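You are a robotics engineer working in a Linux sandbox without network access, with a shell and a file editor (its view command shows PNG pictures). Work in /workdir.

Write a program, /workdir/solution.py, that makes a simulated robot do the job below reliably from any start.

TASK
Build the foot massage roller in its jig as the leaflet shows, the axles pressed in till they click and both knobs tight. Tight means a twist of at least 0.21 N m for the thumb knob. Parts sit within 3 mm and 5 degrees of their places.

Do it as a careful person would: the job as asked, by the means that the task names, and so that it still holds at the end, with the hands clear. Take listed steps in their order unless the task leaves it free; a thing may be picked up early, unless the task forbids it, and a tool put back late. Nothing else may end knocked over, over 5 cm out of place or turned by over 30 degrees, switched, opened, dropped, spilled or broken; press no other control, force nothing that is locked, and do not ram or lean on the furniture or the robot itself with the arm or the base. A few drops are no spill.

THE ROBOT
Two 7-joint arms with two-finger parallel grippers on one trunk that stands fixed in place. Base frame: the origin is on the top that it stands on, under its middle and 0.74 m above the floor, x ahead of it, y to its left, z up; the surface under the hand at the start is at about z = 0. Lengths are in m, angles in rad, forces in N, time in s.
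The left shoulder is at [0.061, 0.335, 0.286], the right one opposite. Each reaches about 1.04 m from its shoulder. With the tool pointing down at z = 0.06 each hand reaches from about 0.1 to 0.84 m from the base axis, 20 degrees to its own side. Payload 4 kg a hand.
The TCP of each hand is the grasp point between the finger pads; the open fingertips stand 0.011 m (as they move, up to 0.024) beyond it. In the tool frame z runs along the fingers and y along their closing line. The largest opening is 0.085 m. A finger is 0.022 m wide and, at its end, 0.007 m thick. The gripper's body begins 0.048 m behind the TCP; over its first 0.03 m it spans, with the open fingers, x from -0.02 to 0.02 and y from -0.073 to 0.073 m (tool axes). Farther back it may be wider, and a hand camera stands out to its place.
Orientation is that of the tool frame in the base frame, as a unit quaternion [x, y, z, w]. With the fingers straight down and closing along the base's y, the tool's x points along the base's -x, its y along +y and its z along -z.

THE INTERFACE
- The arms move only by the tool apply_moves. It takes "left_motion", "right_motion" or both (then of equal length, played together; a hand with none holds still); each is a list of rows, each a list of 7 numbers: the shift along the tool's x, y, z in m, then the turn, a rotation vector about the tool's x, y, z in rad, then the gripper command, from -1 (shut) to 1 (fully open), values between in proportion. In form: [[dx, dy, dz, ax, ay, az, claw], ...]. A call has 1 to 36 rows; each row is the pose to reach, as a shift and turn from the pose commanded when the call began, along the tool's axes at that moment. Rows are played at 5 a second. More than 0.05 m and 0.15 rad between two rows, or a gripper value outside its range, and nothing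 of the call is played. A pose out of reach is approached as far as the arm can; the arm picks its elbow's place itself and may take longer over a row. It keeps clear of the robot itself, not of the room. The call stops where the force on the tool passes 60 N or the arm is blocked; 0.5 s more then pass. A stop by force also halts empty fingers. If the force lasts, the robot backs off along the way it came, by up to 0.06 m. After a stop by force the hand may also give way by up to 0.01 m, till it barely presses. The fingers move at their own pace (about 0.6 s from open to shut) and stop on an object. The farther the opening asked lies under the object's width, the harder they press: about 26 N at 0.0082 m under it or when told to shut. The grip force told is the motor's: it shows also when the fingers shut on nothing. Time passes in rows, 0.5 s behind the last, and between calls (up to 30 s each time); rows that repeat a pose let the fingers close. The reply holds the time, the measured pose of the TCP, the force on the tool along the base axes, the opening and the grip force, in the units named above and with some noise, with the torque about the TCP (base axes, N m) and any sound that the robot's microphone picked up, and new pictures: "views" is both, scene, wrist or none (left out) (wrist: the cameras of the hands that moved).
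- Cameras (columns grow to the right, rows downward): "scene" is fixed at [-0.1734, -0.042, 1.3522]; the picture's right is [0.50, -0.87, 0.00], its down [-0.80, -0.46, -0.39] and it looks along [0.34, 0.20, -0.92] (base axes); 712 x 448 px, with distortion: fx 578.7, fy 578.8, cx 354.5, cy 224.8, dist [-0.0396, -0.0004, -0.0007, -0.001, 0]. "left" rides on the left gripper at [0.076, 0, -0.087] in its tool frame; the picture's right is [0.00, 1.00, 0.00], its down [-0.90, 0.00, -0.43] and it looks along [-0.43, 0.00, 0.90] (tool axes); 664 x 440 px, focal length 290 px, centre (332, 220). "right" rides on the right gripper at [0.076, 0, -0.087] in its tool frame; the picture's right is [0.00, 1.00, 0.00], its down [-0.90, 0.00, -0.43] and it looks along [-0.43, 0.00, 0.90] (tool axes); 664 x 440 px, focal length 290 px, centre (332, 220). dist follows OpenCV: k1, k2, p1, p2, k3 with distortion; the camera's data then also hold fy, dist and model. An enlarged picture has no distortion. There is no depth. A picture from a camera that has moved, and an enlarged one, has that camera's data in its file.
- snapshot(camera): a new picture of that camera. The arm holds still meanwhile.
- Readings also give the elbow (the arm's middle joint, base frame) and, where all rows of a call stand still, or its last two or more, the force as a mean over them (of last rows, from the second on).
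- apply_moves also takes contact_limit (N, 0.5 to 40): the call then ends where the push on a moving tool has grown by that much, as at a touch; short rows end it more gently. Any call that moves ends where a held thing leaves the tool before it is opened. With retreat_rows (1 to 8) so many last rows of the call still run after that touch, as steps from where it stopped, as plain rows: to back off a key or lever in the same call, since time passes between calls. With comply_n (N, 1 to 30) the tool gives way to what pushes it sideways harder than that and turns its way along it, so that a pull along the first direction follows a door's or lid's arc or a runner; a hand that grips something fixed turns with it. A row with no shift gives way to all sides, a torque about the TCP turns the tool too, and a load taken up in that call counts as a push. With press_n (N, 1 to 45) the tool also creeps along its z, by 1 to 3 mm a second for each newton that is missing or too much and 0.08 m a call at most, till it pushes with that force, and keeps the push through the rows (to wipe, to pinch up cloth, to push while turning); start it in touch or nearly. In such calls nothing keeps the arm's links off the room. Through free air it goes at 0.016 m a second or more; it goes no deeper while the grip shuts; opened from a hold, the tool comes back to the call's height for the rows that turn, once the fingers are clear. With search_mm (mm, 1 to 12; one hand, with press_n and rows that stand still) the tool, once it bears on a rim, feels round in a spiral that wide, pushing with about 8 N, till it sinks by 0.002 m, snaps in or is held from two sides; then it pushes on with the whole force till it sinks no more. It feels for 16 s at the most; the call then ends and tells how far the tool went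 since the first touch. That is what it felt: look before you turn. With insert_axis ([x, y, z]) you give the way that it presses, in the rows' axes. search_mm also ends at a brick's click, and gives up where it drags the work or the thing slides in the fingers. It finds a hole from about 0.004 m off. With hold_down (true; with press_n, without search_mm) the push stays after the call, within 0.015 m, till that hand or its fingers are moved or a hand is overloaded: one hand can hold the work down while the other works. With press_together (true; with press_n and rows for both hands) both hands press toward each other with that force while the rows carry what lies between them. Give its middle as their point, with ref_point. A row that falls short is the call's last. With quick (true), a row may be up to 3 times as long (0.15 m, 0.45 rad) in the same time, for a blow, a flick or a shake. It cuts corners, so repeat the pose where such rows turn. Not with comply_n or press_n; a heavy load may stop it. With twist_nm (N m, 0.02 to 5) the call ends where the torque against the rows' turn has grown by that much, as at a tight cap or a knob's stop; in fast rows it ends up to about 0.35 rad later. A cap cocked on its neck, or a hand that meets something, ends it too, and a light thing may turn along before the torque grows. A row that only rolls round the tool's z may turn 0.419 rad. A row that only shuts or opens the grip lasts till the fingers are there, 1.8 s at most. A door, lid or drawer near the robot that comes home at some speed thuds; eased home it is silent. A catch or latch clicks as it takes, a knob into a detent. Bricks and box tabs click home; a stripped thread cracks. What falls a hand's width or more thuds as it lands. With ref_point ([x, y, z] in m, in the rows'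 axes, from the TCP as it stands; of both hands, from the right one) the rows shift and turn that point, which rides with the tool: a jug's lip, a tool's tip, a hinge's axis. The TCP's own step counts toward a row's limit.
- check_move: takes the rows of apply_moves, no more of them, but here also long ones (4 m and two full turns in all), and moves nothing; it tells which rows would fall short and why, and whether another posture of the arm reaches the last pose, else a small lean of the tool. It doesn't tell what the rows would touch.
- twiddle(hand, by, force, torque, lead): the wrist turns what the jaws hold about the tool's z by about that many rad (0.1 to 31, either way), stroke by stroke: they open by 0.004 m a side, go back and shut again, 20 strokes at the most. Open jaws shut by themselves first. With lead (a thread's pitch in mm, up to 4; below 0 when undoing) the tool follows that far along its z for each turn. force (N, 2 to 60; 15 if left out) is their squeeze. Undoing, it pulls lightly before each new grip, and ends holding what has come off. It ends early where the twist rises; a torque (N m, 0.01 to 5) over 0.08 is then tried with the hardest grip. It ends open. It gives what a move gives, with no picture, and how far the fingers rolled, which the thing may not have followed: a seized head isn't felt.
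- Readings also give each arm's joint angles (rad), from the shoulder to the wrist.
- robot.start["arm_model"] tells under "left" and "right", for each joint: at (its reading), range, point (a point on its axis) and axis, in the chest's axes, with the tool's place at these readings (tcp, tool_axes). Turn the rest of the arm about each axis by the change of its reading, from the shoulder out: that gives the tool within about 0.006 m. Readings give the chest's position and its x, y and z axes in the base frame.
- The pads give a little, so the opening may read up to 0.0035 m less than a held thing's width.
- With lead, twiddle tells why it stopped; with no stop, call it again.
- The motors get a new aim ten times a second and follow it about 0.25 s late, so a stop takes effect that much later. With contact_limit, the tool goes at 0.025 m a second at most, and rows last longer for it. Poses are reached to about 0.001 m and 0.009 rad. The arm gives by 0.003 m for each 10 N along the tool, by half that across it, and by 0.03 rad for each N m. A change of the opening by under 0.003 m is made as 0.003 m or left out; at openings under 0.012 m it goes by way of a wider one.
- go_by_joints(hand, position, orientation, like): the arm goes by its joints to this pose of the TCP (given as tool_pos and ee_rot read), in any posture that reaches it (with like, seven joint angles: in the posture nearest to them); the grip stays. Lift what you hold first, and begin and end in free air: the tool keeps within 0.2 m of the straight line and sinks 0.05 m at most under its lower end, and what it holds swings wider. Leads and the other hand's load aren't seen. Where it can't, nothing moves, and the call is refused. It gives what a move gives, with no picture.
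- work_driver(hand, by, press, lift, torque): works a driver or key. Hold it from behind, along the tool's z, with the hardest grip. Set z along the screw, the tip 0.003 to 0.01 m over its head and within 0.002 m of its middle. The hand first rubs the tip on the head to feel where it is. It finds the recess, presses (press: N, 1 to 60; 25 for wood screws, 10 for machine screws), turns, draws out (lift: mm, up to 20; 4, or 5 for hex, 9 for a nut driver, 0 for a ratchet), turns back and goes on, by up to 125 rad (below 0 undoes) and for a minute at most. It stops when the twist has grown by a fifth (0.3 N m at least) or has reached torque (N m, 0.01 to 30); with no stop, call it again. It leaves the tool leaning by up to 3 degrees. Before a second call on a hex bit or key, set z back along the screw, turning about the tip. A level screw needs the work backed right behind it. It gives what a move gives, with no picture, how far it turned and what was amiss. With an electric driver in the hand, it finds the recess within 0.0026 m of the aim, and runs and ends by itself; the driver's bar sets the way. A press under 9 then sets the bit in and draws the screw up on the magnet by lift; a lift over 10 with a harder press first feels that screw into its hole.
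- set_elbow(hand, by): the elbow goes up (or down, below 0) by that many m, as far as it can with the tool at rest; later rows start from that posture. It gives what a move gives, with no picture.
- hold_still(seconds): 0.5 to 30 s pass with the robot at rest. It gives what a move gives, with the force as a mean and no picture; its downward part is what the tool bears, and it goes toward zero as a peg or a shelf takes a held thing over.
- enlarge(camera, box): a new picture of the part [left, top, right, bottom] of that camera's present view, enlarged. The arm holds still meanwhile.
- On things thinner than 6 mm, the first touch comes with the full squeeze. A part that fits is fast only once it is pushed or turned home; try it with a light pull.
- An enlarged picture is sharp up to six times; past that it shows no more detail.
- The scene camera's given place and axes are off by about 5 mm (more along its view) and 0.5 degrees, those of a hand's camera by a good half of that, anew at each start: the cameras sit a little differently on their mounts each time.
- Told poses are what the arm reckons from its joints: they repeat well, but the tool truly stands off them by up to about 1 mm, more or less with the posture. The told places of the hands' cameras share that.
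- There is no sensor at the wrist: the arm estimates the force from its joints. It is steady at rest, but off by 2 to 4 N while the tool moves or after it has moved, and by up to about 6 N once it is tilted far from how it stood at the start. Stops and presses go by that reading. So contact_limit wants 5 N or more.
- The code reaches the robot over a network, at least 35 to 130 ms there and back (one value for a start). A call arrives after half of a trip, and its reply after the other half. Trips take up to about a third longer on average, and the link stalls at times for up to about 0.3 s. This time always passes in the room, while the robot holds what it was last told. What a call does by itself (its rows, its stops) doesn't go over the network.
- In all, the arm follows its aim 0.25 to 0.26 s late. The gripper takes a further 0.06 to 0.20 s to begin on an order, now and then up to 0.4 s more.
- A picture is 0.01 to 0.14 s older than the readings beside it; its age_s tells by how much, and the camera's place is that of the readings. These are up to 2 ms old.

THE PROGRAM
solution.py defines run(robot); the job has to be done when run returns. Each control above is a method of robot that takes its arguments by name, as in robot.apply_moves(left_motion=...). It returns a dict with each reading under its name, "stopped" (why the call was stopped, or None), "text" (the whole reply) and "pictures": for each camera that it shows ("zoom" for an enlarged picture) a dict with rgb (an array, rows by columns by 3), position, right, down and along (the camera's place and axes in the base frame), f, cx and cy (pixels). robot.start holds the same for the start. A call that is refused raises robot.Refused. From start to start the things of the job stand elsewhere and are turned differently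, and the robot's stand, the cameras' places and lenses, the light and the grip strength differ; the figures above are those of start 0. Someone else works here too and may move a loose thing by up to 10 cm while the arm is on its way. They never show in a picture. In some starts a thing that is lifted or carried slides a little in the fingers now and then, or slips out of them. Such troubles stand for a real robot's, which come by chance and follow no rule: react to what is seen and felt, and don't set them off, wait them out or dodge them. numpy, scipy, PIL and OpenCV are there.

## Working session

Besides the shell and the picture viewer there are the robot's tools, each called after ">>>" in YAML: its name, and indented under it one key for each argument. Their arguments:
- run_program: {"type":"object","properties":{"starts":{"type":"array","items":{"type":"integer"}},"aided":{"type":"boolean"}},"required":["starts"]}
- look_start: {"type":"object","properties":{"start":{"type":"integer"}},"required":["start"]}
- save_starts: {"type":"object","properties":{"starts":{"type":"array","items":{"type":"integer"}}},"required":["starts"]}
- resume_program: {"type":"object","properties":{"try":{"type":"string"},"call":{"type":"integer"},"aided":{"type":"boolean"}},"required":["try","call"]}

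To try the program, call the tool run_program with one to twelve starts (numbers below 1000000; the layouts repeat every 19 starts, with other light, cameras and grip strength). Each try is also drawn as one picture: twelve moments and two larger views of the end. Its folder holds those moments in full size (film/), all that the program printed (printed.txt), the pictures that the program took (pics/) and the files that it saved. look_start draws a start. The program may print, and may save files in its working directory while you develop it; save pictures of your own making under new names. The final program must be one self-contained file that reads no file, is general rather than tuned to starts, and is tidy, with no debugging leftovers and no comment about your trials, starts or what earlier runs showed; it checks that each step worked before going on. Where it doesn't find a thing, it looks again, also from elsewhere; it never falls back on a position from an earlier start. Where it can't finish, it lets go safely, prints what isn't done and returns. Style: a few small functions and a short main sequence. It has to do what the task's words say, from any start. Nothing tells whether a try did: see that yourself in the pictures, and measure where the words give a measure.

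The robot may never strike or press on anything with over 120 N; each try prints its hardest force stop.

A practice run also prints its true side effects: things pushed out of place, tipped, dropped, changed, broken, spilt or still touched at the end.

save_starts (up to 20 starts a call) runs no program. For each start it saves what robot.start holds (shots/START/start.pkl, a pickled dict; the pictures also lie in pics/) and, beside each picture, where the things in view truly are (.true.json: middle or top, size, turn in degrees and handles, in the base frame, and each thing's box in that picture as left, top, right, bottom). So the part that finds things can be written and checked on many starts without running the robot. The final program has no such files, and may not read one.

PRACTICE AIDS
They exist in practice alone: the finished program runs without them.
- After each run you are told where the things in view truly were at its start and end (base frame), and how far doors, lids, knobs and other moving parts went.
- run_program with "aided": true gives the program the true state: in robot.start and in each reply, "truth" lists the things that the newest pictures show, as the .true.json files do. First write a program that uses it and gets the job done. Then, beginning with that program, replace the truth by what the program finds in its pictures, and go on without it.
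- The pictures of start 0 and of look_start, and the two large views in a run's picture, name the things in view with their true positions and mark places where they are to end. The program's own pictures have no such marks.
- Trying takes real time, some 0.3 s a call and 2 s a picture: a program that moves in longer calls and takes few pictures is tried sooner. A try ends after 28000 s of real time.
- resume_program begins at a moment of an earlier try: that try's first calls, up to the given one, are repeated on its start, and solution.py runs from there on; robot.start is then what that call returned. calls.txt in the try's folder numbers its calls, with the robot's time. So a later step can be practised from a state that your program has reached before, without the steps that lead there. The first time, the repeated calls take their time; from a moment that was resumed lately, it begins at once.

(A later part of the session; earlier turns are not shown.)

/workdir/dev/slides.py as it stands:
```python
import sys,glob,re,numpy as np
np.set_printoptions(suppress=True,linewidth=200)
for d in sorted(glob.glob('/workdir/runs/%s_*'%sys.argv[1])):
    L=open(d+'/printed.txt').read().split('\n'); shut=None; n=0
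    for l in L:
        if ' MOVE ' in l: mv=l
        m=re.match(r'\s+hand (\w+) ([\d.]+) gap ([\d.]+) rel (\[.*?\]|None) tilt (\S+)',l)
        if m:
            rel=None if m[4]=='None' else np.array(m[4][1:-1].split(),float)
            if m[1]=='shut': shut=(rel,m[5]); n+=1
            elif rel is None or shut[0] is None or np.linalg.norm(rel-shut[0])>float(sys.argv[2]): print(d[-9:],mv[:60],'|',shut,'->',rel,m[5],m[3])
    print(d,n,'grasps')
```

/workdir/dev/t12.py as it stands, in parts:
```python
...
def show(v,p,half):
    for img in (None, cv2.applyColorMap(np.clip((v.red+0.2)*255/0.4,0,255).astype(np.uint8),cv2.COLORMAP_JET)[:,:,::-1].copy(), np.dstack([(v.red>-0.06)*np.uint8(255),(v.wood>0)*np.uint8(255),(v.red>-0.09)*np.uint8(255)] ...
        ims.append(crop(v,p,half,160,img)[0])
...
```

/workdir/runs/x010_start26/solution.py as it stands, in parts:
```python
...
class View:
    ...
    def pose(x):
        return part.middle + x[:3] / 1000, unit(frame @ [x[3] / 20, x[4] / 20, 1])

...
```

>>> run_program:
  starts: [38,58,59,41,62,44,45,46,48,49,52,53]
  aided: true

```text
start 38: the program ran to its end; ended at 1945 s after 1108 calls; force stops 0; side effects: fr base tipped; fr base was pushed out of place; picture: runs/012_start38/film.png
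truly, at the start (base frame, m): side panel middle [0.367, 0.188, 0.034], turned -90.0 degrees; dark studded roller middle [0.414, 0.567, 0.032], turned -93.0 degrees; pale studded roller middle [0.159, 0.44, 0.032], turned -160.0 degrees; dark ribbed roller middle [0.297, 0.428, 0.027], turned -42.0 degrees; pale ribbed roller middle [0.136, 0.368, 0.02], turned 19.0 degrees; pale ribbed roller middle [0.387, 0.515, 0.027], turned 100.0 degrees; dark ribbed roller middle [0.227, 0.442, 0.027], turned -114.0 degrees; pale studded roller middle [0.453, 0.5, 0.032], turned 146.0 degrees; dark studded roller middle [0.24, 0.378, 0.032], turned -102.0 degrees; pale studded roller middle [0.433, 0.412, 0.032], turned -159.0 degrees; spacer sleeve middle [0.362, -0.032, 0.069], turned -90.0 degrees; spacer sleeve middle [0.362, -0.112, 0.069], turned -90.0 degrees; roller axle middle [0.277, -0.012, 0.085], turned -90.0 degrees; roller axle middle [0.277, -0.077, 0.085], turned -90.0 degrees; roller axle middle [0.277, -0.142, 0.085], turned -90.0 degrees; thumb knob middle [0.208, -0.017, 0.025], turned -143.0 degrees
truly, at the end (base frame, m): side panel middle [0.367, 0.188, 0.034], turned -90.0 degrees; pale studded roller middle [0.222, 0.164, 0.062], turned -130.0 degrees; dark studded roller middle [0.267, 0.232, 0.047], turned -129.0 degrees; pale studded roller middle [0.301, 0.231, 0.056], turned -175.0 degrees; dark ribbed roller middle [0.226, 0.186, 0.036], turned -101.0 degrees; pale ribbed roller middle [0.218, 0.209, 0.061], turned -51.0 degrees; pale ribbed roller middle [0.264, 0.186, 0.047], turned -56.0 degrees; dark ribbed roller middle [0.078, 0.187, 0.013], turned 87.0 degrees; pale studded roller middle [0.231, 0.232, 0.038], turned 47.0 degrees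; dark studded roller middle [0.265, 0.14, 0.047], turned -130.0 degrees; pale studded roller middle [0.23, 0.14, 0.038], turned -49.0 degrees; spacer sleeve middle [0.4, -0.024, 0.069], turned -112.0 degrees; spacer sleeve middle [0.362, -0.112, 0.069], turned -90.0 degrees; roller axle middle [0.264, 0.232, 0.047], turned -87.0 degrees; roller axle middle [0.264, 0.186, 0.047], turned -82.0 degrees; roller axle middle [0.263, 0.14, 0.047], turned -82.0 degrees

start 58: the program ran to its end; ended at 1056 s after 518 calls; force stops 0; side effects: none; picture: runs/012_start58/film.png
truly, at the start (base frame, m): side panel middle [0.417, 0.188, 0.034], turned -90.0 degrees; pale studded roller middle [0.159, 0.507, 0.018], turned 146.0 degrees; dark studded roller middle [0.489, 0.51, 0.032], turned 78.0 degrees; dark ribbed roller middle [0.352, 0.429, 0.027], turned -114.0 degrees; pale ribbed roller middle [0.265, 0.377, 0.027], turned 58.0 degrees; pale ribbed roller middle [0.454, 0.578, 0.027], turned 87.0 degrees; dark ribbed roller middle [0.232, 0.46, 0.027], turned 19.0 degrees; pale studded roller middle [0.376, 0.556, 0.032], turned -115.0 degrees; dark studded roller middle [0.158, 0.355, 0.017], turned -90.0 degrees; pale studded roller middle [0.474, 0.438, 0.032], turned 84.0 degrees; spacer sleeve middle [0.412, -0.032, 0.069], turned -90.0 degrees; spacer sleeve middle [0.412, -0.112, 0.069], turned -90.0 degrees; roller axle middle [0.327, -0.012, 0.085], turned -90.0 degrees; roller axle middle [0.327, -0.077, 0.085], turned -90.0 degrees; roller axle middle [0.327, -0.142, 0.085], turned -90.0 degrees; thumb knob middle [0.158, -0.021, 0.011], turned 165.0 degrees
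truly, at the end (base frame, m): side panel middle [0.272, 0.189, 0.148], turned -90.0 degrees; pale studded roller middle [0.283, 0.235, 0.121], turned 26.0 degrees; dark studded roller middle [0.283, 0.235, 0.085], turned -28.0 degrees; pale studded roller middle [0.284, 0.143, 0.121], turned 136.0 degrees; dark ribbed roller middle [0.284, 0.188, 0.045], turned 169.0 degrees; pale ribbed roller middle [0.283, 0.189, 0.099], turned -32.0 degrees; pale ribbed roller middle [0.283, 0.189, 0.072], turned -16.0 degrees; dark ribbed roller middle [0.283, 0.189, 0.125], turned -145.0 degrees; pale studded roller middle [0.283, 0.235, 0.05], turned 158.0 degrees; dark studded roller middle [0.283, 0.142, 0.085], turned -71.0 degrees; pale studded roller middle [0.284, 0.143, 0.05], turned -46.0 degrees; spacer sleeve middle [0.267, 0.282, 0.085], turned -90.0 degrees; spacer sleeve middle [0.269, 0.094, 0.085], turned -120.0 degrees; roller axle middle [0.283, 0.189, 0.085], turned -74.0 degrees; roller axle middle [0.283, 0.235, 0.085], turned -60.0 degrees; roller axle middle [0.283, 0.143, 0.085], turned -59.0 degrees

start 59: the program ran to its end; ended at 392 s after 315 calls; force stops 0; side effects: fr roller21 on the floor; picture: runs/012_start59/film.png
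truly, at the start (base frame, m): side panel middle [0.367, 0.238, 0.034], turned -90.0 degrees; dark studded roller middle [0.433, 0.473, 0.032], turned -128.0 degrees; pale studded roller middle [0.192, 0.482, 0.032], turned -90.0 degrees; dark ribbed roller middle [0.321, 0.474, 0.027], turned 28.0 degrees; pale ribbed roller middle [0.272, 0.414, 0.027], turned -90.0 degrees; pale ribbed roller middle [0.324, 0.532, 0.027], turned -82.0 degrees; dark ribbed roller middle [0.222, 0.566, 0.027], turned -108.0 degrees; pale studded roller middle [0.326, 0.612, 0.032], turned -32.0 degrees; pale studded roller middle [0.401, 0.612, 0.032], turned -47.0 degrees; spacer sleeve middle [0.362, 0.018, 0.069], turned -90.0 degrees; spacer sleeve middle [0.362, -0.062, 0.069], turned -90.0 degrees; roller axle middle [0.277, 0.038, 0.085], turned -90.0 degrees; roller axle middle [0.277, -0.027, 0.085], turned -90.0 degrees; roller axle middle [0.277, -0.092, 0.085], turned -90.0 degrees; thumb knob middle [0.114, -0.07, 0.011], turned 58.0 degrees; thumb knob middle [0.211, -0.174, 0.025], turned 31.0 degrees
truly, at the end (base frame, m): side panel middle [0.367, 0.238, 0.034], turned -90.0 degrees; pale studded roller middle [0.123, 0.635, 0.018], turned -177.0 degrees; dark studded roller middle [0.233, 0.285, 0.085], turned 25.0 degrees; pale studded roller middle [0.233, 0.285, 0.05], turned -90.0 degrees; dark ribbed roller middle [0.321, 0.474, 0.027], turned 28.0 degrees; pale ribbed roller middle [0.272, 0.414, 0.027], turned -90.0 degrees; pale ribbed roller middle [0.233, 0.239, 0.072], turned 158.0 degrees; dark ribbed roller middle [0.233, 0.238, 0.045], turned 127.0 degrees; pale studded roller middle [0.233, 0.193, 0.05], turned -172.0 degrees; pale studded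 roller middle [0.401, 0.612, 0.032], turned -47.0 degrees; spacer sleeve middle [0.362, 0.018, 0.069], turned -90.0 degrees; spacer sleeve middle [0.362, -0.062, 0.069], turned -90.0 degrees; roller axle middle [0.233, 0.285, 0.085], turned -75.0 degrees; roller axle middle [0.233, 0.193, 0.085], turned -85.0 degrees; roller axle middle [0.233, 0.239, 0.085], turned -60.0 degrees; thumb knob middle [0.114, -0.07, 0.011], turned 58.0 degrees

start 41: the program ran to its end; ended at 1006 s after 604 calls; force stops 0; side effects: none; picture: runs/012_start41/film.png
truly, at the start (base frame, m): side panel middle [0.417, 0.088, 0.034], turned -90.0 degrees; pale studded roller middle [0.176, 0.474, 0.018], turned -136.0 degrees; dark studded roller middle [0.475, 0.356, 0.032], turned 32.0 degrees; pale studded roller middle [0.166, 0.324, 0.017], turned 81.0 degrees; dark ribbed roller middle [0.38, 0.353, 0.027], turned 61.0 degrees; pale ribbed roller middle [0.281, 0.25, 0.027], turned 150.0 degrees; pale ribbed roller middle [0.406, 0.435, 0.027], turned -172.0 degrees; dark ribbed roller middle [0.3, 0.363, 0.027], turned -68.0 degrees; pale studded roller middle [0.323, 0.435, 0.032], turned -91.0 degrees; dark studded roller middle [0.214, 0.243, 0.032], turned 95.0 degrees; pale studded roller middle [0.489, 0.417, 0.032], turned -109.0 degrees; spacer sleeve middle [0.412, -0.132, 0.069], turned -90.0 degrees; spacer sleeve middle [0.412, -0.212, 0.069], turned -90.0 degrees; roller axle middle [0.327, -0.112, 0.085], turned -90.0 degrees; roller axle middle [0.327, -0.177, 0.085], turned -90.0 degrees; roller axle middle [0.327, -0.242, 0.085], turned -90.0 degrees
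truly, at the end (base frame, m): side panel middle [0.272, 0.088, 0.148], turned -90.0 degrees; pale studded roller middle [0.282, 0.134, 0.121], turned 88.0 degrees; dark studded roller middle [0.282, 0.134, 0.085], turned -76.0 degrees; pale studded roller middle [0.284, 0.042, 0.121], turned -117.0 degrees; dark ribbed roller middle [0.282, 0.088, 0.045], turned 5.0 degrees; pale ribbed roller middle [0.283, 0.088, 0.099], turned 134.0 degrees; pale ribbed roller middle [0.283, 0.089, 0.072], turned 55.0 degrees; dark ribbed roller middle [0.282, 0.088, 0.125], turned -68.0 degrees; pale studded roller middle [0.283, 0.043, 0.05], turned 120.0 degrees; dark studded roller middle [0.284, 0.042, 0.085], turned 96.0 degrees; pale studded roller middle [0.282, 0.134, 0.05], turned 149.0 degrees; spacer sleeve middle [0.268, 0.182, 0.085], turned -39.0 degrees; spacer sleeve middle [0.269, -0.005, 0.085], turned -54.0 degrees; roller axle middle [0.283, 0.042, 0.085], turned -75.0 degrees; roller axle middle [0.283, 0.134, 0.085], turned -60.0 degrees; roller axle middle [0.283, 0.088, 0.085], turned -45.0 degrees

start 62: the program ran to its end; ended at 1324 s after 644 calls; force stops 0; side effects: none; picture: runs/012_start62/film.png
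truly, at the start (base frame, m): side panel middle [0.417, 0.188, 0.034], turned -90.0 degrees; pale studded roller middle [0.161, 0.543, 0.017], turned 89.0 degrees; dark studded roller middle [0.428, 0.442, 0.032], turned 8.0 degrees; pale studded roller middle [0.163, 0.429, 0.017], turned -87.0 degrees; dark ribbed roller middle [0.336, 0.416, 0.027], turned -1.0 degrees; pale ribbed roller middle [0.322, 0.364, 0.027], turned -90.0 degrees; pale ribbed roller middle [0.44, 0.593, 0.027], turned 98.0 degrees; dark ribbed roller middle [0.272, 0.461, 0.027], turned 127.0 degrees; pale studded roller middle [0.36, 0.565, 0.032], turned 70.0 degrees; dark studded roller middle [0.155, 0.361, 0.018], turned 127.0 degrees; pale studded roller middle [0.476, 0.499, 0.032], turned -34.0 degrees; spacer sleeve middle [0.412, -0.032, 0.069], turned -90.0 degrees; spacer sleeve middle [0.412, -0.112, 0.069], turned -90.0 degrees; roller axle middle [0.327, -0.012, 0.085], turned -90.0 degrees; roller axle middle [0.327, -0.077, 0.085], turned -90.0 degrees; roller axle middle [0.327, -0.142, 0.085], turned -90.0 degrees
truly, at the end (base frame, m): side panel middle [0.273, 0.179, 0.154], turned -90.0 degrees; pale studded roller middle [0.283, 0.224, 0.124], turned 106.0 degrees; dark studded roller middle [0.283, 0.222, 0.089], turned -78.0 degrees; pale studded roller middle [0.283, 0.131, 0.13], turned 38.0 degrees; dark ribbed roller middle [0.284, 0.178, 0.131], turned -67.0 degrees; pale ribbed roller middle [0.284, 0.176, 0.105], turned 149.0 degrees; pale ribbed roller middle [0.284, 0.175, 0.078], turned -2.0 degrees; dark ribbed roller middle [0.283, 0.173, 0.052], turned 71.0 degrees; pale studded roller middle [0.283, 0.219, 0.054], turned 17.0 degrees;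 dark studded roller middle [0.283, 0.129, 0.094], turned -128.0 degrees; pale studded roller middle [0.283, 0.127, 0.059], turned 175.0 degrees; spacer sleeve middle [0.268, 0.269, 0.086], turned -90.0 degrees; spacer sleeve middle [0.269, 0.081, 0.097], turned -119.0 degrees; roller axle middle [0.283, 0.175, 0.091], turned -75.0 degrees; roller axle middle [0.283, 0.221, 0.089], turned -60.0 degrees; roller axle middle [0.283, 0.129, 0.094], turned -60.0 degrees

start 44: the program ran to its end; ended at 793 s after 564 calls; force stops 0; side effects: none; picture: runs/012_start44/film.png
truly, at the start (base frame, m): side panel middle [0.417, -0.012, 0.034], turned -90.0 degrees; pale studded roller middle [0.164, 0.238, 0.018], turned 115.0 degrees; dark studded roller middle [0.494, 0.214, 0.032], turned 44.0 degrees; pale studded roller middle [0.222, 0.314, 0.032], turned -132.0 degrees; dark ribbed roller middle [0.355, 0.323, 0.027], turned 114.0 degrees; pale ribbed roller middle [0.269, 0.151, 0.027], turned 159.0 degrees; pale ribbed roller middle [0.463, 0.299, 0.027], turned 18.0 degrees; dark ribbed roller middle [0.151, 0.347, 0.013], turned -29.0 degrees; pale studded roller middle [0.43, 0.36, 0.032], turned -167.0 degrees; dark studded roller middle [0.16, 0.2, 0.017], turned 96.0 degrees; pale studded roller middle [0.357, 0.384, 0.032], turned 96.0 degrees; spacer sleeve middle [0.412, -0.232, 0.069], turned -90.0 degrees; spacer sleeve middle [0.412, -0.312, 0.069], turned -90.0 degrees; roller axle middle [0.327, -0.212, 0.085], turned -90.0 degrees; roller axle middle [0.327, -0.277, 0.085], turned -90.0 degrees; roller axle middle [0.327, -0.342, 0.085], turned -90.0 degrees
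truly, at the end (base frame, m): side panel middle [0.417, -0.012, 0.034], turned -90.0 degrees; pale studded roller middle [0.282, 0.034, 0.121], turned 111.0 degrees; dark studded roller middle [0.284, 0.034, 0.085], turned 142.0 degrees; pale studded roller middle [0.284, 0.034, 0.05], turned -164.0 degrees; dark ribbed roller middle [0.283, -0.012, 0.045], turned 129.0 degrees; pale ribbed roller middle [0.283, -0.012, 0.099], turned 128.0 degrees; pale ribbed roller middle [0.283, -0.012, 0.072], turned -56.0 degrees; dark ribbed roller middle [0.151, 0.347, 0.013], turned -29.0 degrees; pale studded roller middle [0.282, -0.059, 0.05], turned 114.0 degrees; dark studded roller middle [0.283, -0.058, 0.085], turned 64.0 degrees; pale studded roller middle [0.282, -0.058, 0.121], turned 126.0 degrees; spacer sleeve middle [0.412, -0.232, 0.069], turned -90.0 degrees; spacer sleeve middle [0.412, -0.312, 0.069], turned -90.0 degrees; roller axle middle [0.283, 0.034, 0.085], turned -61.0 degrees; roller axle middle [0.283, -0.012, 0.085], turned -45.0 degrees; roller axle middle [0.283, -0.058, 0.085], turned -46.0 degrees

start 45: the program ran to its end; ended at 1156 s after 707 calls; force stops 0; side effects: none; picture: runs/012_start45/film.png
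truly, at the start (base frame, m): side panel middle [0.417, 0.188, 0.034], turned -90.0 degrees; pale studded roller middle [0.161, 0.523, 0.018], turned -121.0 degrees; dark studded roller middle [0.409, 0.57, 0.032], turned 90.0 degrees; pale studded roller middle [0.214, 0.414, 0.032], turned 163.0 degrees; dark ribbed roller middle [0.449, 0.424, 0.027], turned 60.0 degrees; pale ribbed roller middle [0.322, 0.364, 0.027], turned -90.0 degrees; pale ribbed roller middle [0.354, 0.574, 0.027], turned -65.0 degrees; dark ribbed roller middle [0.239, 0.598, 0.027], turned -173.0 degrees; pale studded roller middle [0.467, 0.508, 0.032], turned 39.0 degrees; dark studded roller middle [0.167, 0.351, 0.017], turned -92.0 degrees; pale studded roller middle [0.322, 0.432, 0.032], turned -90.0 degrees; spacer sleeve middle [0.412, -0.032, 0.069], turned -90.0 degrees; spacer sleeve middle [0.412, -0.112, 0.069], turned -90.0 degrees; roller axle middle [0.327, -0.012, 0.085], turned -90.0 degrees; roller axle middle [0.327, -0.077, 0.085], turned -90.0 degrees; roller axle middle [0.327, -0.142, 0.085], turned -90.0 degrees
truly, at the end (base frame, m): side panel middle [0.272, 0.189, 0.148], turned -89.0 degrees; pale studded roller middle [0.283, 0.143, 0.121], turned 134.0 degrees; dark studded roller middle [0.283, 0.234, 0.085], turned -12.0 degrees; pale studded roller middle [0.283, 0.235, 0.121], turned 163.0 degrees; dark ribbed roller middle [0.283, 0.188, 0.045], turned -39.0 degrees; pale ribbed roller middle [0.283, 0.188, 0.099], turned -89.0 degrees; pale ribbed roller middle [0.283, 0.188, 0.072], turned -179.0 degrees; dark ribbed roller middle [0.283, 0.188, 0.125], turned 78.0 degrees; pale studded roller middle [0.283, 0.234, 0.05], turned -98.0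 degrees; dark studded roller middle [0.283, 0.143, 0.085], turned 48.0 degrees; pale studded roller middle [0.283, 0.142, 0.05], turned 140.0 degrees; spacer sleeve middle [0.267, 0.282, 0.085], turned -114.0 degrees; spacer sleeve middle [0.269, 0.094, 0.085], turned -94.0 degrees; roller axle middle [0.283, 0.188, 0.085], turned -75.0 degrees; roller axle middle [0.283, 0.234, 0.085], turned -60.0 degrees; roller axle middle [0.283, 0.142, 0.085], turned -60.0 degrees

start 46: the program ran to its end; ended at 1152 s after 604 calls; force stops 0; side effects: none; picture: runs/012_start46/film.png
truly, at the start (base frame, m): side panel middle [0.417, 0.288, 0.034], turned -90.0 degrees; dark studded roller middle [0.345, 0.524, 0.032], turned -47.0 degrees; pale studded roller middle [0.271, 0.67, 0.032], turned 74.0 degrees; dark ribbed roller middle [0.478, 0.605, 0.027], turned 145.0 degrees; pale ribbed roller middle [0.322, 0.464, 0.027], turned -90.0 degrees; pale ribbed roller middle [0.473, 0.535, 0.027], turned 1.0 degrees; dark ribbed roller middle [0.208, 0.539, 0.027], turned -23.0 degrees; pale studded roller middle [0.415, 0.642, 0.032], turned -71.0 degrees; dark studded roller middle [0.143, 0.46, 0.018], turned 38.0 degrees; pale studded roller middle [0.405, 0.561, 0.032], turned -167.0 degrees; spacer sleeve middle [0.412, 0.068, 0.069], turned -90.0 degrees; spacer sleeve middle [0.412, -0.012, 0.069], turned -90.0 degrees; roller axle middle [0.327, 0.088, 0.085], turned -90.0 degrees; roller axle middle [0.327, 0.023, 0.085], turned -90.0 degrees; roller axle middle [0.327, -0.042, 0.085], turned -90.0 degrees; thumb knob middle [0.215, 0.063, 0.025], turned -76.0 degrees
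truly, at the end (base frame, m): side panel middle [0.272, 0.289, 0.148], turned -90.0 degrees; pale studded roller middle [0.284, 0.243, 0.121], turned 110.0 degrees; dark studded roller middle [0.283, 0.334, 0.085], turned -125.0 degrees; pale studded roller middle [0.282, 0.334, 0.05], turned -18.0 degrees; dark ribbed roller middle [0.283, 0.288, 0.045], turned 46.0 degrees; pale ribbed roller middle [0.283, 0.289, 0.099], turned 166.0 degrees; pale ribbed roller middle [0.282, 0.289, 0.072], turned -38.0 degrees; dark ribbed roller middle [0.282, 0.288, 0.125], turned -127.0 degrees; pale studded roller middle [0.282, 0.335, 0.121], turned -86.0 degrees; dark studded roller middle [0.283, 0.243, 0.085], turned 1.0 degrees; pale studded roller middle [0.284, 0.243, 0.05], turned 64.0 degrees; spacer sleeve middle [0.269, 0.194, 0.085], turned -142.0 degrees; spacer sleeve middle [0.267, 0.382, 0.085], turned 31.0 degrees; roller axle middle [0.283, 0.334, 0.085], turned -60.0 degrees; roller axle middle [0.283, 0.288, 0.085], turned -90.0 degrees; roller axle middle [0.283, 0.242, 0.085], turned -75.0 degrees

start 48: the program ran to its end; ended at 977 s after 611 calls; force stops 0; side effects: none; picture: runs/012_start48/film.png
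truly, at the start (base frame, m): side panel middle [0.417, 0.288, 0.034], turned -90.0 degrees; pale studded roller middle [0.298, 0.504, 0.032], turned -144.0 degrees; dark studded roller middle [0.493, 0.564, 0.032], turned 27.0 degrees; pale studded roller middle [0.292, 0.613, 0.032], turned -96.0 degrees; dark ribbed roller middle [0.43, 0.544, 0.027], turned 113.0 degrees; pale ribbed roller middle [0.303, 0.441, 0.027], turned 76.0 degrees; pale ribbed roller middle [0.384, 0.615, 0.027], turned 78.0 degrees; dark ribbed roller middle [0.169, 0.616, 0.013], turned 24.0 degrees; pale studded roller middle [0.373, 0.695, 0.032], turned -112.0 degrees; dark studded roller middle [0.145, 0.447, 0.018], turned -5.0 degrees; pale studded roller middle [0.358, 0.545, 0.032], turned -78.0 degrees; spacer sleeve middle [0.412, 0.068, 0.069], turned -90.0 degrees; spacer sleeve middle [0.412, -0.012, 0.069], turned -90.0 degrees; roller axle middle [0.327, 0.088, 0.085], turned -90.0 degrees; roller axle middle [0.327, 0.023, 0.085], turned -90.0 degrees; roller axle middle [0.327, -0.042, 0.085], turned -90.0 degrees
truly, at the end (base frame, m): side panel middle [0.417, 0.288, 0.034], turned -90.0 degrees; pale studded roller middle [0.298, 0.504, 0.032], turned -144.0 degrees; dark studded roller middle [0.283, 0.335, 0.085], turned -138.0 degrees; pale studded roller middle [0.292, 0.613, 0.032], turned -96.0 degrees; dark ribbed roller middle [0.283, 0.289, 0.045], turned 22.0 degrees; pale ribbed roller middle [0.303, 0.441, 0.027], turned 76.0 degrees; pale ribbed roller middle [0.283, 0.289, 0.072], turned -147.0 degrees; dark ribbed roller middle [0.169, 0.616, 0.013], turned 24.0 degrees; pale studded roller middle [0.283, 0.243, 0.05], turned 81.0 degrees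; dark studded roller middle [0.145, 0.447, 0.018], turned -5.0 degrees; pale studded roller middle [0.283, 0.335, 0.05], turned -169.0 degrees; spacer sleeve middle [0.412, 0.068, 0.069], turned -90.0 degrees; spacer sleeve middle [0.412, -0.012, 0.069], turned -90.0 degrees; roller axle middle [0.283, 0.335, 0.085], turned -60.0 degrees; roller axle middle [0.283, 0.289, 0.085], turned -90.0 degrees; roller axle middle [0.283, 0.243, 0.085], turned -90.0 degrees

start 49: the program ran to its end; ended at 640 s after 453 calls; force stops 0; side effects: none; picture: runs/012_start49/film.png
truly, at the start (base frame, m): side panel middle [0.417, 0.188, 0.034], turned -90.0 degrees; pale studded roller middle [0.174, 0.498, 0.018], turned 72.0 degrees; dark studded roller middle [0.322, 0.5, 0.032], turned -90.0 degrees; pale studded roller middle [0.166, 0.591, 0.018], turned -56.0 degrees; dark ribbed roller middle [0.498, 0.436, 0.027], turned 110.0 degrees; pale ribbed roller middle [0.322, 0.364, 0.027], turned -90.0 degrees; pale ribbed roller middle [0.458, 0.518, 0.027], turned 30.0 degrees; dark ribbed roller middle [0.266, 0.446, 0.027], turned -126.0 degrees; pale studded roller middle [0.402, 0.459, 0.032], turned 68.0 degrees; dark studded roller middle [0.203, 0.345, 0.032], turned -57.0 degrees; pale studded roller middle [0.38, 0.58, 0.032], turned -164.0 degrees; spacer sleeve middle [0.412, -0.032, 0.069], turned -90.0 degrees; spacer sleeve middle [0.412, -0.112, 0.069], turned -90.0 degrees; roller axle middle [0.327, -0.012, 0.085], turned -90.0 degrees; roller axle middle [0.327, -0.077, 0.085], turned -90.0 degrees; roller axle middle [0.327, -0.142, 0.085], turned -90.0 degrees
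truly, at the end (base frame, m): side panel middle [0.417, 0.188, 0.034], turned -90.0 degrees; pale studded roller middle [0.282, 0.574, 0.031], turned -122.0 degrees; dark studded roller middle [0.284, 0.234, 0.085], turned 167.0 degrees; pale studded roller middle [0.284, 0.233, 0.121], turned -131.0 degrees; dark ribbed roller middle [0.283, 0.188, 0.045], turned -146.0 degrees; pale ribbed roller middle [0.283, 0.188, 0.099], turned 179.0 degrees; pale ribbed roller middle [0.283, 0.188, 0.072], turned -74.0 degrees; dark ribbed roller middle [0.266, 0.446, 0.027], turned -127.0 degrees; pale studded roller middle [0.282, 0.141, 0.05], turned -75.0 degrees; dark studded roller middle [0.283, 0.142, 0.085], turned 11.0 degrees; pale studded roller middle [0.283, 0.233, 0.05], turned 134.0 degrees; spacer sleeve middle [0.412, -0.032, 0.069], turned -90.0 degrees; spacer sleeve middle [0.412, -0.112, 0.069], turned -90.0 degrees; roller axle middle [0.283, 0.187, 0.085], turned -75.0 degrees; roller axle middle [0.283, 0.233, 0.085], turned -61.0 degrees; roller axle middle [0.283, 0.141, 0.085], turned -60.0 degrees

start 52: the program ran to its end; ended at 539 s after 430 calls; force stops 0; side effects: none; picture: runs/012_start52/film.png
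truly, at the start (base frame, m): side panel middle [0.367, 0.238, 0.034], turned -90.0 degrees; pale studded roller middle [0.115, 0.487, 0.018], turned -6.0 degrees; dark studded roller middle [0.272, 0.55, 0.032], turned -90.0 degrees; pale studded roller middle [0.154, 0.651, 0.032], turned 139.0 degrees; dark ribbed roller middle [0.296, 0.497, 0.027], turned -173.0 degrees; pale ribbed roller middle [0.252, 0.427, 0.027], turned 33.0 degrees; pale ribbed roller middle [0.341, 0.597, 0.027], turned -162.0 degrees; dark ribbed roller middle [0.118, 0.561, 0.013], turned -119.0 degrees; pale studded roller middle [0.272, 0.618, 0.032], turned -90.0 degrees; dark studded roller middle [0.122, 0.401, 0.018], turned 123.0 degrees; pale studded roller middle [0.415, 0.502, 0.032], turned 179.0 degrees; spacer sleeve middle [0.362, 0.018, 0.069], turned -90.0 degrees; spacer sleeve middle [0.362, -0.062, 0.069], turned -90.0 degrees; roller axle middle [0.277, 0.038, 0.085], turned -90.0 degrees; roller axle middle [0.277, -0.027, 0.085], turned -90.0 degrees; roller axle middle [0.277, -0.092, 0.085], turned -90.0 degrees
truly, at the end (base frame, m): side panel middle [0.367, 0.238, 0.034], turned -90.0 degrees; pale studded roller middle [0.115, 0.487, 0.018], turned -6.0 degrees; dark studded roller middle [0.233, 0.284, 0.085], turned -115.0 degrees; pale studded roller middle [0.233, 0.284, 0.05], turned 84.0 degrees; dark ribbed roller middle [0.295, 0.316, 0.027], turned 100.0 degrees; pale ribbed roller middle [0.233, 0.237, 0.072], turned -37.0 degrees; pale ribbed roller middle [0.398, 0.528, 0.027], turned -116.0 degrees; dark ribbed roller middle [0.233, 0.238, 0.045], turned 173.0 degrees; pale studded roller middle [0.272, 0.618, 0.032], turned -90.0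 degrees; dark studded roller middle [0.233, 0.192, 0.085], turned 74.0 degrees; pale studded roller middle [0.232, 0.191, 0.05], turned 32.0 degrees; spacer sleeve middle [0.362, 0.018, 0.069], turned -90.0 degrees; spacer sleeve middle [0.362, -0.062, 0.069], turned -90.0 degrees; roller axle middle [0.233, 0.284, 0.085], turned -82.0 degrees; roller axle middle [0.233, 0.192, 0.085], turned -75.0 degrees; roller axle middle [0.233, 0.238, 0.085], turned -60.0 degrees

start 53: the program ran to its end; ended at 1200 s after 501 calls; force stops 0; side effects: none; picture: runs/012_start53/film.png
truly, at the start (base frame, m): side panel middle [0.367, 0.138, 0.034], turned -90.0 degrees; dark studded roller middle [0.272, 0.45, 0.032], turned -90.0 degrees; pale studded roller middle [0.195, 0.486, 0.032], turned -123.0 degrees; dark ribbed roller middle [0.349, 0.424, 0.027], turned -27.0 degrees; pale ribbed roller middle [0.272, 0.314, 0.027], turned -90.0 degrees; pale ribbed roller middle [0.41, 0.489, 0.027], turned -92.0 degrees; dark ribbed roller middle [0.257, 0.547, 0.027], turned 140.0 degrees; pale studded roller middle [0.429, 0.429, 0.032], turned -7.0 degrees; dark studded roller middle [0.205, 0.291, 0.032], turned -121.0 degrees; pale studded roller middle [0.272, 0.382, 0.032], turned -90.0 degrees; spacer sleeve middle [0.362, -0.082, 0.069], turned -90.0 degrees; spacer sleeve middle [0.362, -0.162, 0.069], turned -90.0 degrees; roller axle middle [0.277, -0.062, 0.085], turned -90.0 degrees; roller axle middle [0.277, -0.127, 0.085], turned -90.0 degrees; roller axle middle [0.277, -0.192, 0.085], turned -90.0 degrees; thumb knob middle [0.12, -0.171, 0.011], turned -179.0 degrees
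truly, at the end (base frame, m): side panel middle [0.221, 0.139, 0.148], turned -90.0 degrees; pale studded roller middle [0.232, 0.093, 0.121], turned -104.0 degrees; dark studded roller middle [0.232, 0.093, 0.085], turned 138.0 degrees; pale studded roller middle [0.232, 0.185, 0.121], turned 105.0 degrees; dark ribbed roller middle [0.232, 0.139, 0.125], turned -145.0 degrees; pale ribbed roller middle [0.232, 0.139, 0.072], turned -92.0 degrees; pale ribbed roller middle [0.232, 0.139, 0.099], turned 149.0 degrees; dark ribbed roller middle [0.232, 0.139, 0.045], turned 14.0 degrees; pale studded roller middle [0.232, 0.093, 0.05], turned -103.0 degrees; dark studded roller middle [0.232, 0.185, 0.085], turned -141.0 degrees; pale studded roller middle [0.232, 0.185, 0.05], turned -93.0 degrees; spacer sleeve middle [0.217, 0.045, 0.085], turned -60.0 degrees; spacer sleeve middle [0.217, 0.232, 0.085], turned -37.0 degrees; roller axle middle [0.232, 0.139, 0.085], turned -60.0 degrees; roller axle middle [0.232, 0.185, 0.085], turned -60.0 degrees; roller axle middle [0.232, 0.093, 0.085], turned -45.0 degrees
```

```bash
cd /workdir; for d in runs/012_*; do echo "== $d $(grep -c 'PICK FAILED' $d/printed.txt) $(grep -c 'LOWER FAILED' $d/printed.txt) thud $(grep -c thud $d/printed.txt)"; grep "Stopped\|CRASH\|TRUE thumb\|proud" $d/printed.txt | cut -c1-100; done; python dev/slides.py 012 2.5 | cut -c1-200
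```

```text
== runs/012_start38 6 10 thud 0
Stopped at the sleeve: it does not go in. Not fitted: sleeve, sleeve, panel, knob, knob
== runs/012_start41 0 0 thud 0
Stopped at the knob: it was not found. Not fitted: knob
== runs/012_start44 4 0 thud 0
Stopped at the ribbed roller: row 1 steps farther than a row can; nothing moved. Not fitted: ribbed 
== runs/012_start45 2 0 thud 1
Stopped at the knob: no hand can get at it. Not fitted: knob
== runs/012_start46 1 1 thud 1
== runs/012_start48 10 0 thud 0
Stopped at the studded roller: it does not go in. Not fitted: studded roller, studded roller, ribbed
== runs/012_start49 0 1 thud 2
Stopped at the studded roller: row 1 steps farther than a row can; nothing moved. Not fitted: studde
== runs/012_start52 1 2 thud 2
Stopped at the studded roller: row 1 steps farther than a row can; nothing moved. Not fitted: studde
== runs/012_start53 0 0 thud 0
== runs/012_start58 1 0 thud 0
== runs/012_start59 0 0 thud 1
Stopped at the studded roller: row 1 steps farther than a row can; nothing moved. Not fitted: studde
== runs/012_start62 1 0 thud 0
Stopped at the knob: it was not found. Not fitted: knob
/workdir/runs/012_start38 24 grasps
2_start41 608 MOVE left knob [ -69.8 -207.3   25. ] ax [0. 0. 1.] lean | (None, 'None') -> None None 0.0279
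2_start41 816 MOVE left knob [   4.5 -203.1   25. ] ax [0. 0. 1.] lean | (None, 'None') -> None None 0.0279
/workdir/runs/012_start41 18 grasps
/workdir/runs/012_start44 13 grasps
2_start45 692 MOVE left knob [-117.5 -207.2   11. ] ax [0. 0. 1.] lean | (None, 'None') -> None None 0.028
2_start45 853 MOVE left knob [ 179.4 -137.1   25. ] ax [0. 0. 1.] lean | (None, 'None') -> None None 0.0296
/workdir/runs/012_start45 21 grasps
2_start46 404 MOVE left studded roller [-129.9  172.3   17.7] ax [0. 0 | (array([-0. , -0.9, 21.4]), '0') -> [122.3 -25.3  77.7] 0 0.0
2_start46 668 MOVE left knob [ -57.5 -225.9   25. ] ax [0. 0. 1.] lean | (None, 'None') -> None None 0.0276
2_start46 926 MOVE left knob [180.4 278.   25. ] ax [0. 0. 1.] lean 0  | (None, 'None') -> None None 0.0276
/workdir/runs/012_start46 20 grasps
/workdir/runs/012_start48 8 grasps
2_start49 384 MOVE right studded roller [-68.4 157.2  31.7] ax [0. 0.  | (array([ 0.3, -1.2, 15.8]), '0') -> [ 90.2 -23.1 118.3] 0 0.0
/workdir/runs/012_start49 14 grasps
2_start52 235 MOVE left ribbed roller [ 73.5 259.1  27.3] ax [0. 0. 1. | (array([ 0.4,  0.2, 19.8]), '0') -> [-15.8 -93.  177.5] 0 0.0
2_start52 253 MOVE left ribbed roller [-104.7  322.9   13.3] ax [0. 0. | (array([ 0.8,  0.7, 20.2]), '0') -> [ 2.   0.3 17.2] 1 0.0343
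2_start52 384 MOVE left pale ribbed roller [169.8 316.5  27.3] ax [0.  | (array([-0.6, -0.1, 20. ]), '0') -> [ 36.6  -0.  151.7] 0 0.0
/workdir/runs/012_start52 12 grasps
2_start53 118 MOVE right axle [  54.7 -265.4   28.3] ax [0. 0. 1.] lea | (array([ 0.5, -0.2, 37.9]), '0') -> [-0.7 -0.4 42.9] 0 0.0097
2_start53 619 MOVE left knob [ -39.9 -245.5   25. ] ax [0. 0. 1.] lean | (array([45.6, 76.6, 30.1]), '0') -> None None 0.0277
2_start53 853 MOVE left knob [-103.2 -309.8   11. ] ax [0. 0. 1.] lean | (array([ 1.7, -0.9, 16.7]), '1') -> None None 0.03
/workdir/runs/012_start53 18 grasps
2_start58 637 MOVE left knob [ -59.1 -354.3   25. ] ax [0. 0. 1.] lean | (None, 'None') -> None None 0.0296
2_start58 841 MOVE left knob [-114.3 -208.6   11. ] ax [0. 0. 1.] lean | (array([-0.6, -0.6, 16.6]), '0') -> None None 0.03
/workdir/runs/012_start58 18 grasps
/workdir/runs/012_start59 9 grasps
2_start62 155 MOVE right axle [  55.3 -199.9   29.6] ax [0. 0. 1.] lea | (array([-0.6, -0.5, 40. ]), '0') -> [-1.  -0.  47.4] 0 0.0096
2_start62 621 MOVE left knob [  -5.6 -342.3   25. ] ax [0. 0. 1.] lean | (None, 'None') -> None None 0.0296
2_start62 830 MOVE left knob [ -56.1 -186.8   25. ] ax [0. 0. 1.] lean | (None, 'None') -> None None 0.0296
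/workdir/runs/012_start62 19 grasps
```

```bash
cd /workdir && cat > dev/show.sh <<'E'
# usage: show.sh run start fromtime totime
awk -v a=${3:-0} -v b=${4:-99999} '/^[0-9]+ (MOVE|SURVEY|END)/{t=$1} t>=a&&t<=b' /workdir/runs/$1_start$2/printed.txt | grep -v "^TRUE\|^ *$" | sed -E 's/ \((left|right) hand\)//; s/the force on the tool changed by as much as was asked/CONTACT/; s/; the commanded pose[^]]*//; s/ +/ /g; s/\[ /[/g; s/ ax \[0. 0. 1.\]//; s/ \[0. 0. 1.\]//; s/the (left|right) tool went since the first touch/went/; s/\{.contact_limit.: ([0-9]+)\}/cl\1/' | cut -c1-${W:-210}
E
sh dev/show.sh 012 38 0 700 | grep -v "seen\|again" | head -120
```

```text
cal [-2. 2. 6. -1.3 2.2 -2.2 1.7 -1.4 222.4 187.8 0.8 367.4 188. 2.6] 0.06
cal [1.3 1.6 -0.7 2.1 -3.8 0.1 0.9 -2.6 221.8 188.4 -2.4 366.8 188.1 -0.8] 0.07
45 SURVEY 0.05 0.28
75 SURVEY 0.05 -0.28
127 MOVE right axle [54.6 -199.6 30.1] lean 0 head 60 -> GOAL [11. 46. 32.] head 75
 hand shut 145.8 gap 0.0099 rel [-0.5 -0.1 40. ] tilt 0 q [1.4 0.5 0.6 2. -0.4 0.8 0.5]
 hand over 152.9 gap 0.0099 rel [-0.7 0.1 40.1] tilt 0 q [1.5 0.8 0.6 1.2 -0.4 1.2 0.3]
 lowered 0.0 [10.6 46.6 126. ] 0.0099
 play 157.5 r [11.1 48.5 121.7] err 4.7 0.01 {'press_n': 25} F [-1.0, -3.4, 22.3] gap 0.0099 ['heard: snap'] 
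 play 160.8 r [10.1 46.6 136.9] err 15.0 0.01 {} F [-0.3, 0.4, -0.6] gap 0.0195 [] [1.532, 0.845, 0.538, 1.206, -0.424, 1.199, 0.318]
162 MOVE right axle [54.9 -264.7 30.2] lean 0 head 45 -> GOAL [11. 0. 32.] head 75
 hand shut 171.0 gap 0.0096 rel [-0.6 0.2 40.1] tilt 0 q [1.4 0.4 0.7 2.2 -0.4 0.7 0.4]
 hand over 179.8 gap 0.0096 rel [-0.4 0.3 40.8] tilt 0 q [1.6 0.7 0.6 1.4 -0.4 1.1 0.4]
 lowered 0.2 [10.7 -0.7 126.2] 0.0096
 play 184.4 r [11. 0.8 124.6] err 2.2 0.01 {'press_n': 25} F [-3.2, -5.1, 25.3] gap 0.0096 ['heard: snap'] 
 play 187.9 r [10.1 -0.9 141.4] err 13.3 0.01 {} F [0.9, 0.7, -0.8] gap 0.0192 [] [1.564, 0.744, 0.569, 1.408, -0.417, 1.105, 0.38]
189 MOVE right axle [55.1 -330. 30.2] lean 0 head 45 -> GOAL [11. -46. 32.] head 75
 hand shut 197.1 gap 0.0096 rel [-0.7 -0.6 40.3] tilt 0 q [1.3 0.3 0.8 2.3 -0.4 0.7 0.5]
 hand over 204.7 gap 0.0096 rel [-0.4 0.2 41.6] tilt 0 q [1.6 0.7 0.6 1.6 -0.4 1.1 0.4]
 lowered 2.0 [11.7 -46.1 128. ] 0.0096
 play 209.3 r [11.5 -45. 126.8] err 1.6 0.01 {'press_n': 25} F [-3.9, -4.3, 24.8] gap 0.0096 ['heard: snap'] 
 play 212.8 r [11.5 -46.2 144.5] err 12.3 0.01 {} F [0.2, 0.3, -0.7] gap 0.0192 [] [1.585, 0.663, 0.604, 1.569, -0.414, 1.038, 0.443]
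214 MOVE left pale studded roller [230.5 312.6 31.7] lean 8 head 60 -> GOAL [11. 46. 93.] head 300
 hand shut 230.1 gap 0.0356 rel [-0.4 -0.4 18.9] tilt 0 q [-0.8 0.8 -0.4 1.8 0.3 0.8 -0.9]
 hand over 239.6 gap 0.0356 rel [-1.1 -0.2 18.9] tilt 0 q [-0.7 0. -1.3 2.2 0.1 1. 0.4]
 lowered -0.6 [12.4 43.1 110.5] 0.0356
249 MOVE left ribbed roller [74.5 240.4 27.3] lean 8 head 15 -> GOAL [11. 0. 93.] head 300
 hand shut 262.1 gap 0.0359 rel [0.1 0.4 18.8] tilt 0 q [-0.7 0.6 -0.5 2.3 0.6 0.5 -0.5]
 hand over 271.7 gap 0.0359 rel [-0.7 0.3 18.4] tilt 0 q [-0.4 0.2 -1.2 2.2 0.3 1.1 -0. ]
 lowered -0.3 [12.6 -2.2 110.8] 0.0359
281 MOVE left pale studded roller [210.6 224.7 31.7] lean 0 head 150 -> GOAL [11. -46. 93.] head 285
 hand shut 294.5 gap 0.0359 rel [-0. -0.3 16.5] tilt 0 q [-0.3 0.6 -0.2 2.1 0.2 0.5 -2.6]
 hand over 305.2 gap 0.0359 rel [-0.6 0.4 16.5] tilt 0 q [-0.3 0.1 -1.2 2.2 0.2 0.9 0.3]
 lowered -0.2 [10.5 -46.7 109.3] 0.0359
315 MOVE left studded roller [191.3 379.7 31.7] lean 8 head 30 -> GOAL [11. 46. 93.] head 300
 hand shut 327.6 gap 0.0359 rel [0.6 -0. 18.4] tilt 0 q [-0.8 0.8 -0.4 1.7 0.3 0.8 -0.2]
 hand over 336.2 gap 0.0351 rel [0.3 -0. 18.7] tilt 0 q [-0.4 0. -1. 2.2 0.1 1. 0.4]
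 lowered -1.1 [11.6 43.8 110. ] 0.0351
346 MOVE left pale ribbed roller [164.4 327.4 27.3] lean 8 head 30 -> GOAL [11. 0. 93.] head 300
 hand shut 359.7 gap 0.0343 rel [0.5 -0. 16.9] tilt 1 q [-0.8 0.7 -0.4 1.9 0.4 0.7 -0.3]
 hand over 368.3 gap 0.0343 rel [-0.3 -0.2 17.6] tilt 0 q [-0.3 0.2 -1.1 2.2 0.2 1. 0.1]
 lowered -1.0 [12.7 -2.1 110.1] 0.0343
377 MOVE right studded roller [17.7 190.5 31.7] lean -8 head 105 -> GOAL [11. -46. 93.] head 75
 hand shut 399.9 gap 0.0356 rel [0. -0.3 19.2] tilt 0 q [1.4 1.2 0.5 0.7 -0.6 1.2 0.7]
 hand over 412.3 gap 0.0356 rel [0.3 0. 19.9] tilt 0 q [1.6 0.5 0.6 1.6 -0.4 1. 0.4]
 lowered -0.8 [10.3 -48.8 110.3] 0.0356
422 MOVE right pale studded roller [-63.4 252.1 31.7] lean -24 head 120 -> GOAL [11. 46. 122.] head 90
 hand shut 431.8 gap 0.0351 rel [0.1 0. 22.2] tilt 0 q [1.4 1.2 0.2 0.8 -0.6 0.9 1.1]
 hand over 439.2 gap 0.0351 rel [0.4 0.1 22.2] tilt 0 q [1.5 0.5 0.4 1.7 -0.6 0.7 0.8]
 lowered 0.3 [10.7 38.2 141.3] 0.0351
447 MOVE right pale ribbed roller [-85.8 180.9 20.8] ax [-0.42 0.02 0.91] lean 33 head 180 -> GOAL [11. 0. 100.] head 285
 play 450.8 r [-50. 139.8 209.7] err 52.2 0.52 {} F [-0.3, 1.0, 0.0] gap 0.052 [] [1.588, 0.923, 0.705, 0.848, -0.696, 1.449, -0.634]
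 play 451.6 r [-50.5 139.4 209.9] err 123.5 0.52 {} F [0.0, 0.8, -0.3] gap 0.052 [] [1.59, 0.922, 0.705, 0.852, -0.696, 1.447, -0.634]
 play 452.7 r [-50.7 140.1 207.7] err 171.5 0.52 cl10 F [0.3, 0.5, 0.0] gap 0.052 [] 
 play 454.6 r [-50.6 140.1 208. ] err 121.3 0.52 {} F [0.3, 0.5, 0.0] gap 0.052 [] [1.59, 0.925, 0.703, 0.85, -0.696, 1.445, -0.634]
 PICK FAILED gap 0.052
455 SURVEY -0.09 0.18
492 MOVE right pale ribbed roller [-85.9 180.5 20.9] ax [-0.41 -0.05 0.91] lean 45 head 165 -> rest [180. -348. 27.] head 270
 play 511.1 r [-72.7 176. 211.6] err 114.9 0.01 {} F [0.6, 1.5, 0.9] gap 0.052 [] [1.438, 1.073, 0.714, 0.55, -0.998, 1.658, -1.22]
 play 512.1 r [-72.5 176. 211.7] err 168.5 0.01 cl10 F [0.6, 1.5, 0.9] gap 0.052 [] 
 play 514.0 r [-72.5 176. 211.7] err 115.0 0.01 {} F [0.6, 1.4, 0.9] gap 0.052 [] [1.438, 1.073, 0.714, 0.548, -0.998, 1.658, -1.22]
 PICK FAILED gap 0.052
515 SURVEY -0.09 0.18
551 MOVE right pale ribbed roller [-85.8 180.5 20.6] ax [-0.43 -0.05 0.9 ] lean 45 head 165 -> rest [180. -348. 27.] head 270
 play 568.5 r [-69.6 174.8 210. ] err 9.1 0.01 {} F [0.0, 0.6, 1.1] gap 0.052 [] [1.452, 1.063, 0.723, 0.574, -0.979, 1.639, -1.215]
 play 569.4 r [-69.6 174.6 211. ] err 114.8 0.01 {} F [0.2, 0.8, 0.9] gap 0.052 [] [1.452, 1.059, 0.721, 0.579, -0.981, 1.637, -1.211]
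 play 570.4 r [-69.6 174.5 210.9] err 168.1 0.01 cl10 F [0.3, 0.8, 0.9] gap 0.052 [] 
 play 572.3 r [-69.6 174.6 210.9] err 114.6 0.01 {} F [0.2, 0.8, 0.9] gap 0.052 [] [1.452, 1.059, 0.721, 0.579, -0.979, 1.637, -1.211]
 PICK FAILED gap 0.052
573 SURVEY -0.09 0.18
 play 607.9 l [-158.4 -17.3 336.1] err 9.2 0.02 {} F [2.4, 2.6, -0.2] gap 0.0848 [] [-0.545, -1.147, -0.873, 1.85, -0.251, 1.92, -0.604]
608 MOVE right pale ribbed roller [-86. 180.4 20.5] ax [-0.38 -0.04 0.92] lean 33 head 165 -> GOAL [11. 0. 100.] head 285
 play 625.9 r [-56.1 168. 213.9] err 27.9 0.04 {} F [-0.1, 0.3, -0.2] gap 0.052 [] [1.51, 1.037, 0.749, 0.588, -0.843, 1.611, -1.293]
 play 626.8 r [-55.2 168.1 213.3] err 119.4 0.04 {} F [-0.1, 0.5, 0.1] gap 0.052 [] [1.51, 1.035, 0.749, 0.593, -0.843, 1.606, -1.292]
 play 627.8 r [-55.1 168. 213.2] err 172.1 0.04 cl10 F [-0.1, 0.5, 0.1] gap 0.052 [] 
 play 629.7 r [-55.1 168. 213.3] err 119.4 0.04 {} F [0.0, 0.4, 0.1] gap 0.052 [] [1.508, 1.035, 0.749, 0.593, -0.843, 1.606, -1.292]
 PICK FAILED gap 0.052
631 SURVEY -0.09 0.18
 play 666.8 l [-158.6 -17.4 336.2] err 9.2 0.02 {} F [1.7, 2.4, 1.4] gap 0.0848 [] [-0.546, -1.152, -0.867, 1.85, -0.253, 1.922, -0.595]
667 MOVE right pale ribbed roller [-85.9 180.5 20.8] ax [-0.41 -0.05 0.91] lean 45 head 165 -> rest [180. -348. 27.] head 270
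 play 685.9 r [-72.7 175.8 210. ] err 113.5 0.01 {} F [1.8, 0.6, -0.4] gap 0.052 [] [1.429, 1.072, 0.674, 0.55, -0.969, 1.648, -1.22]
 play 686.9 r [-72.6 175.9 210. ] err 167.0 0.01 cl10 F [1.7, 0.6, -0.4] gap 0.052 [] 
 play 688.8 r [-72.6 175.9 210. ] err 113.4 0.01 {} F [1.7, 0.6, -0.4] gap 0.052 [] [1.429, 1.072, 0.675, 0.55, -0.969, 1.646, -1.22]
 PICK FAILED gap 0.052
690 SURVEY -0.09 0.18
 play 725.2 l [-158.1 -16.7 336. ] err 9.6 0.02 {} F [-0.1, 3.2, -0.6] gap 0.0848 [] [-0.546, -1.147, -0.873, 1.85, -0.251, 1.922, -0.607]
```

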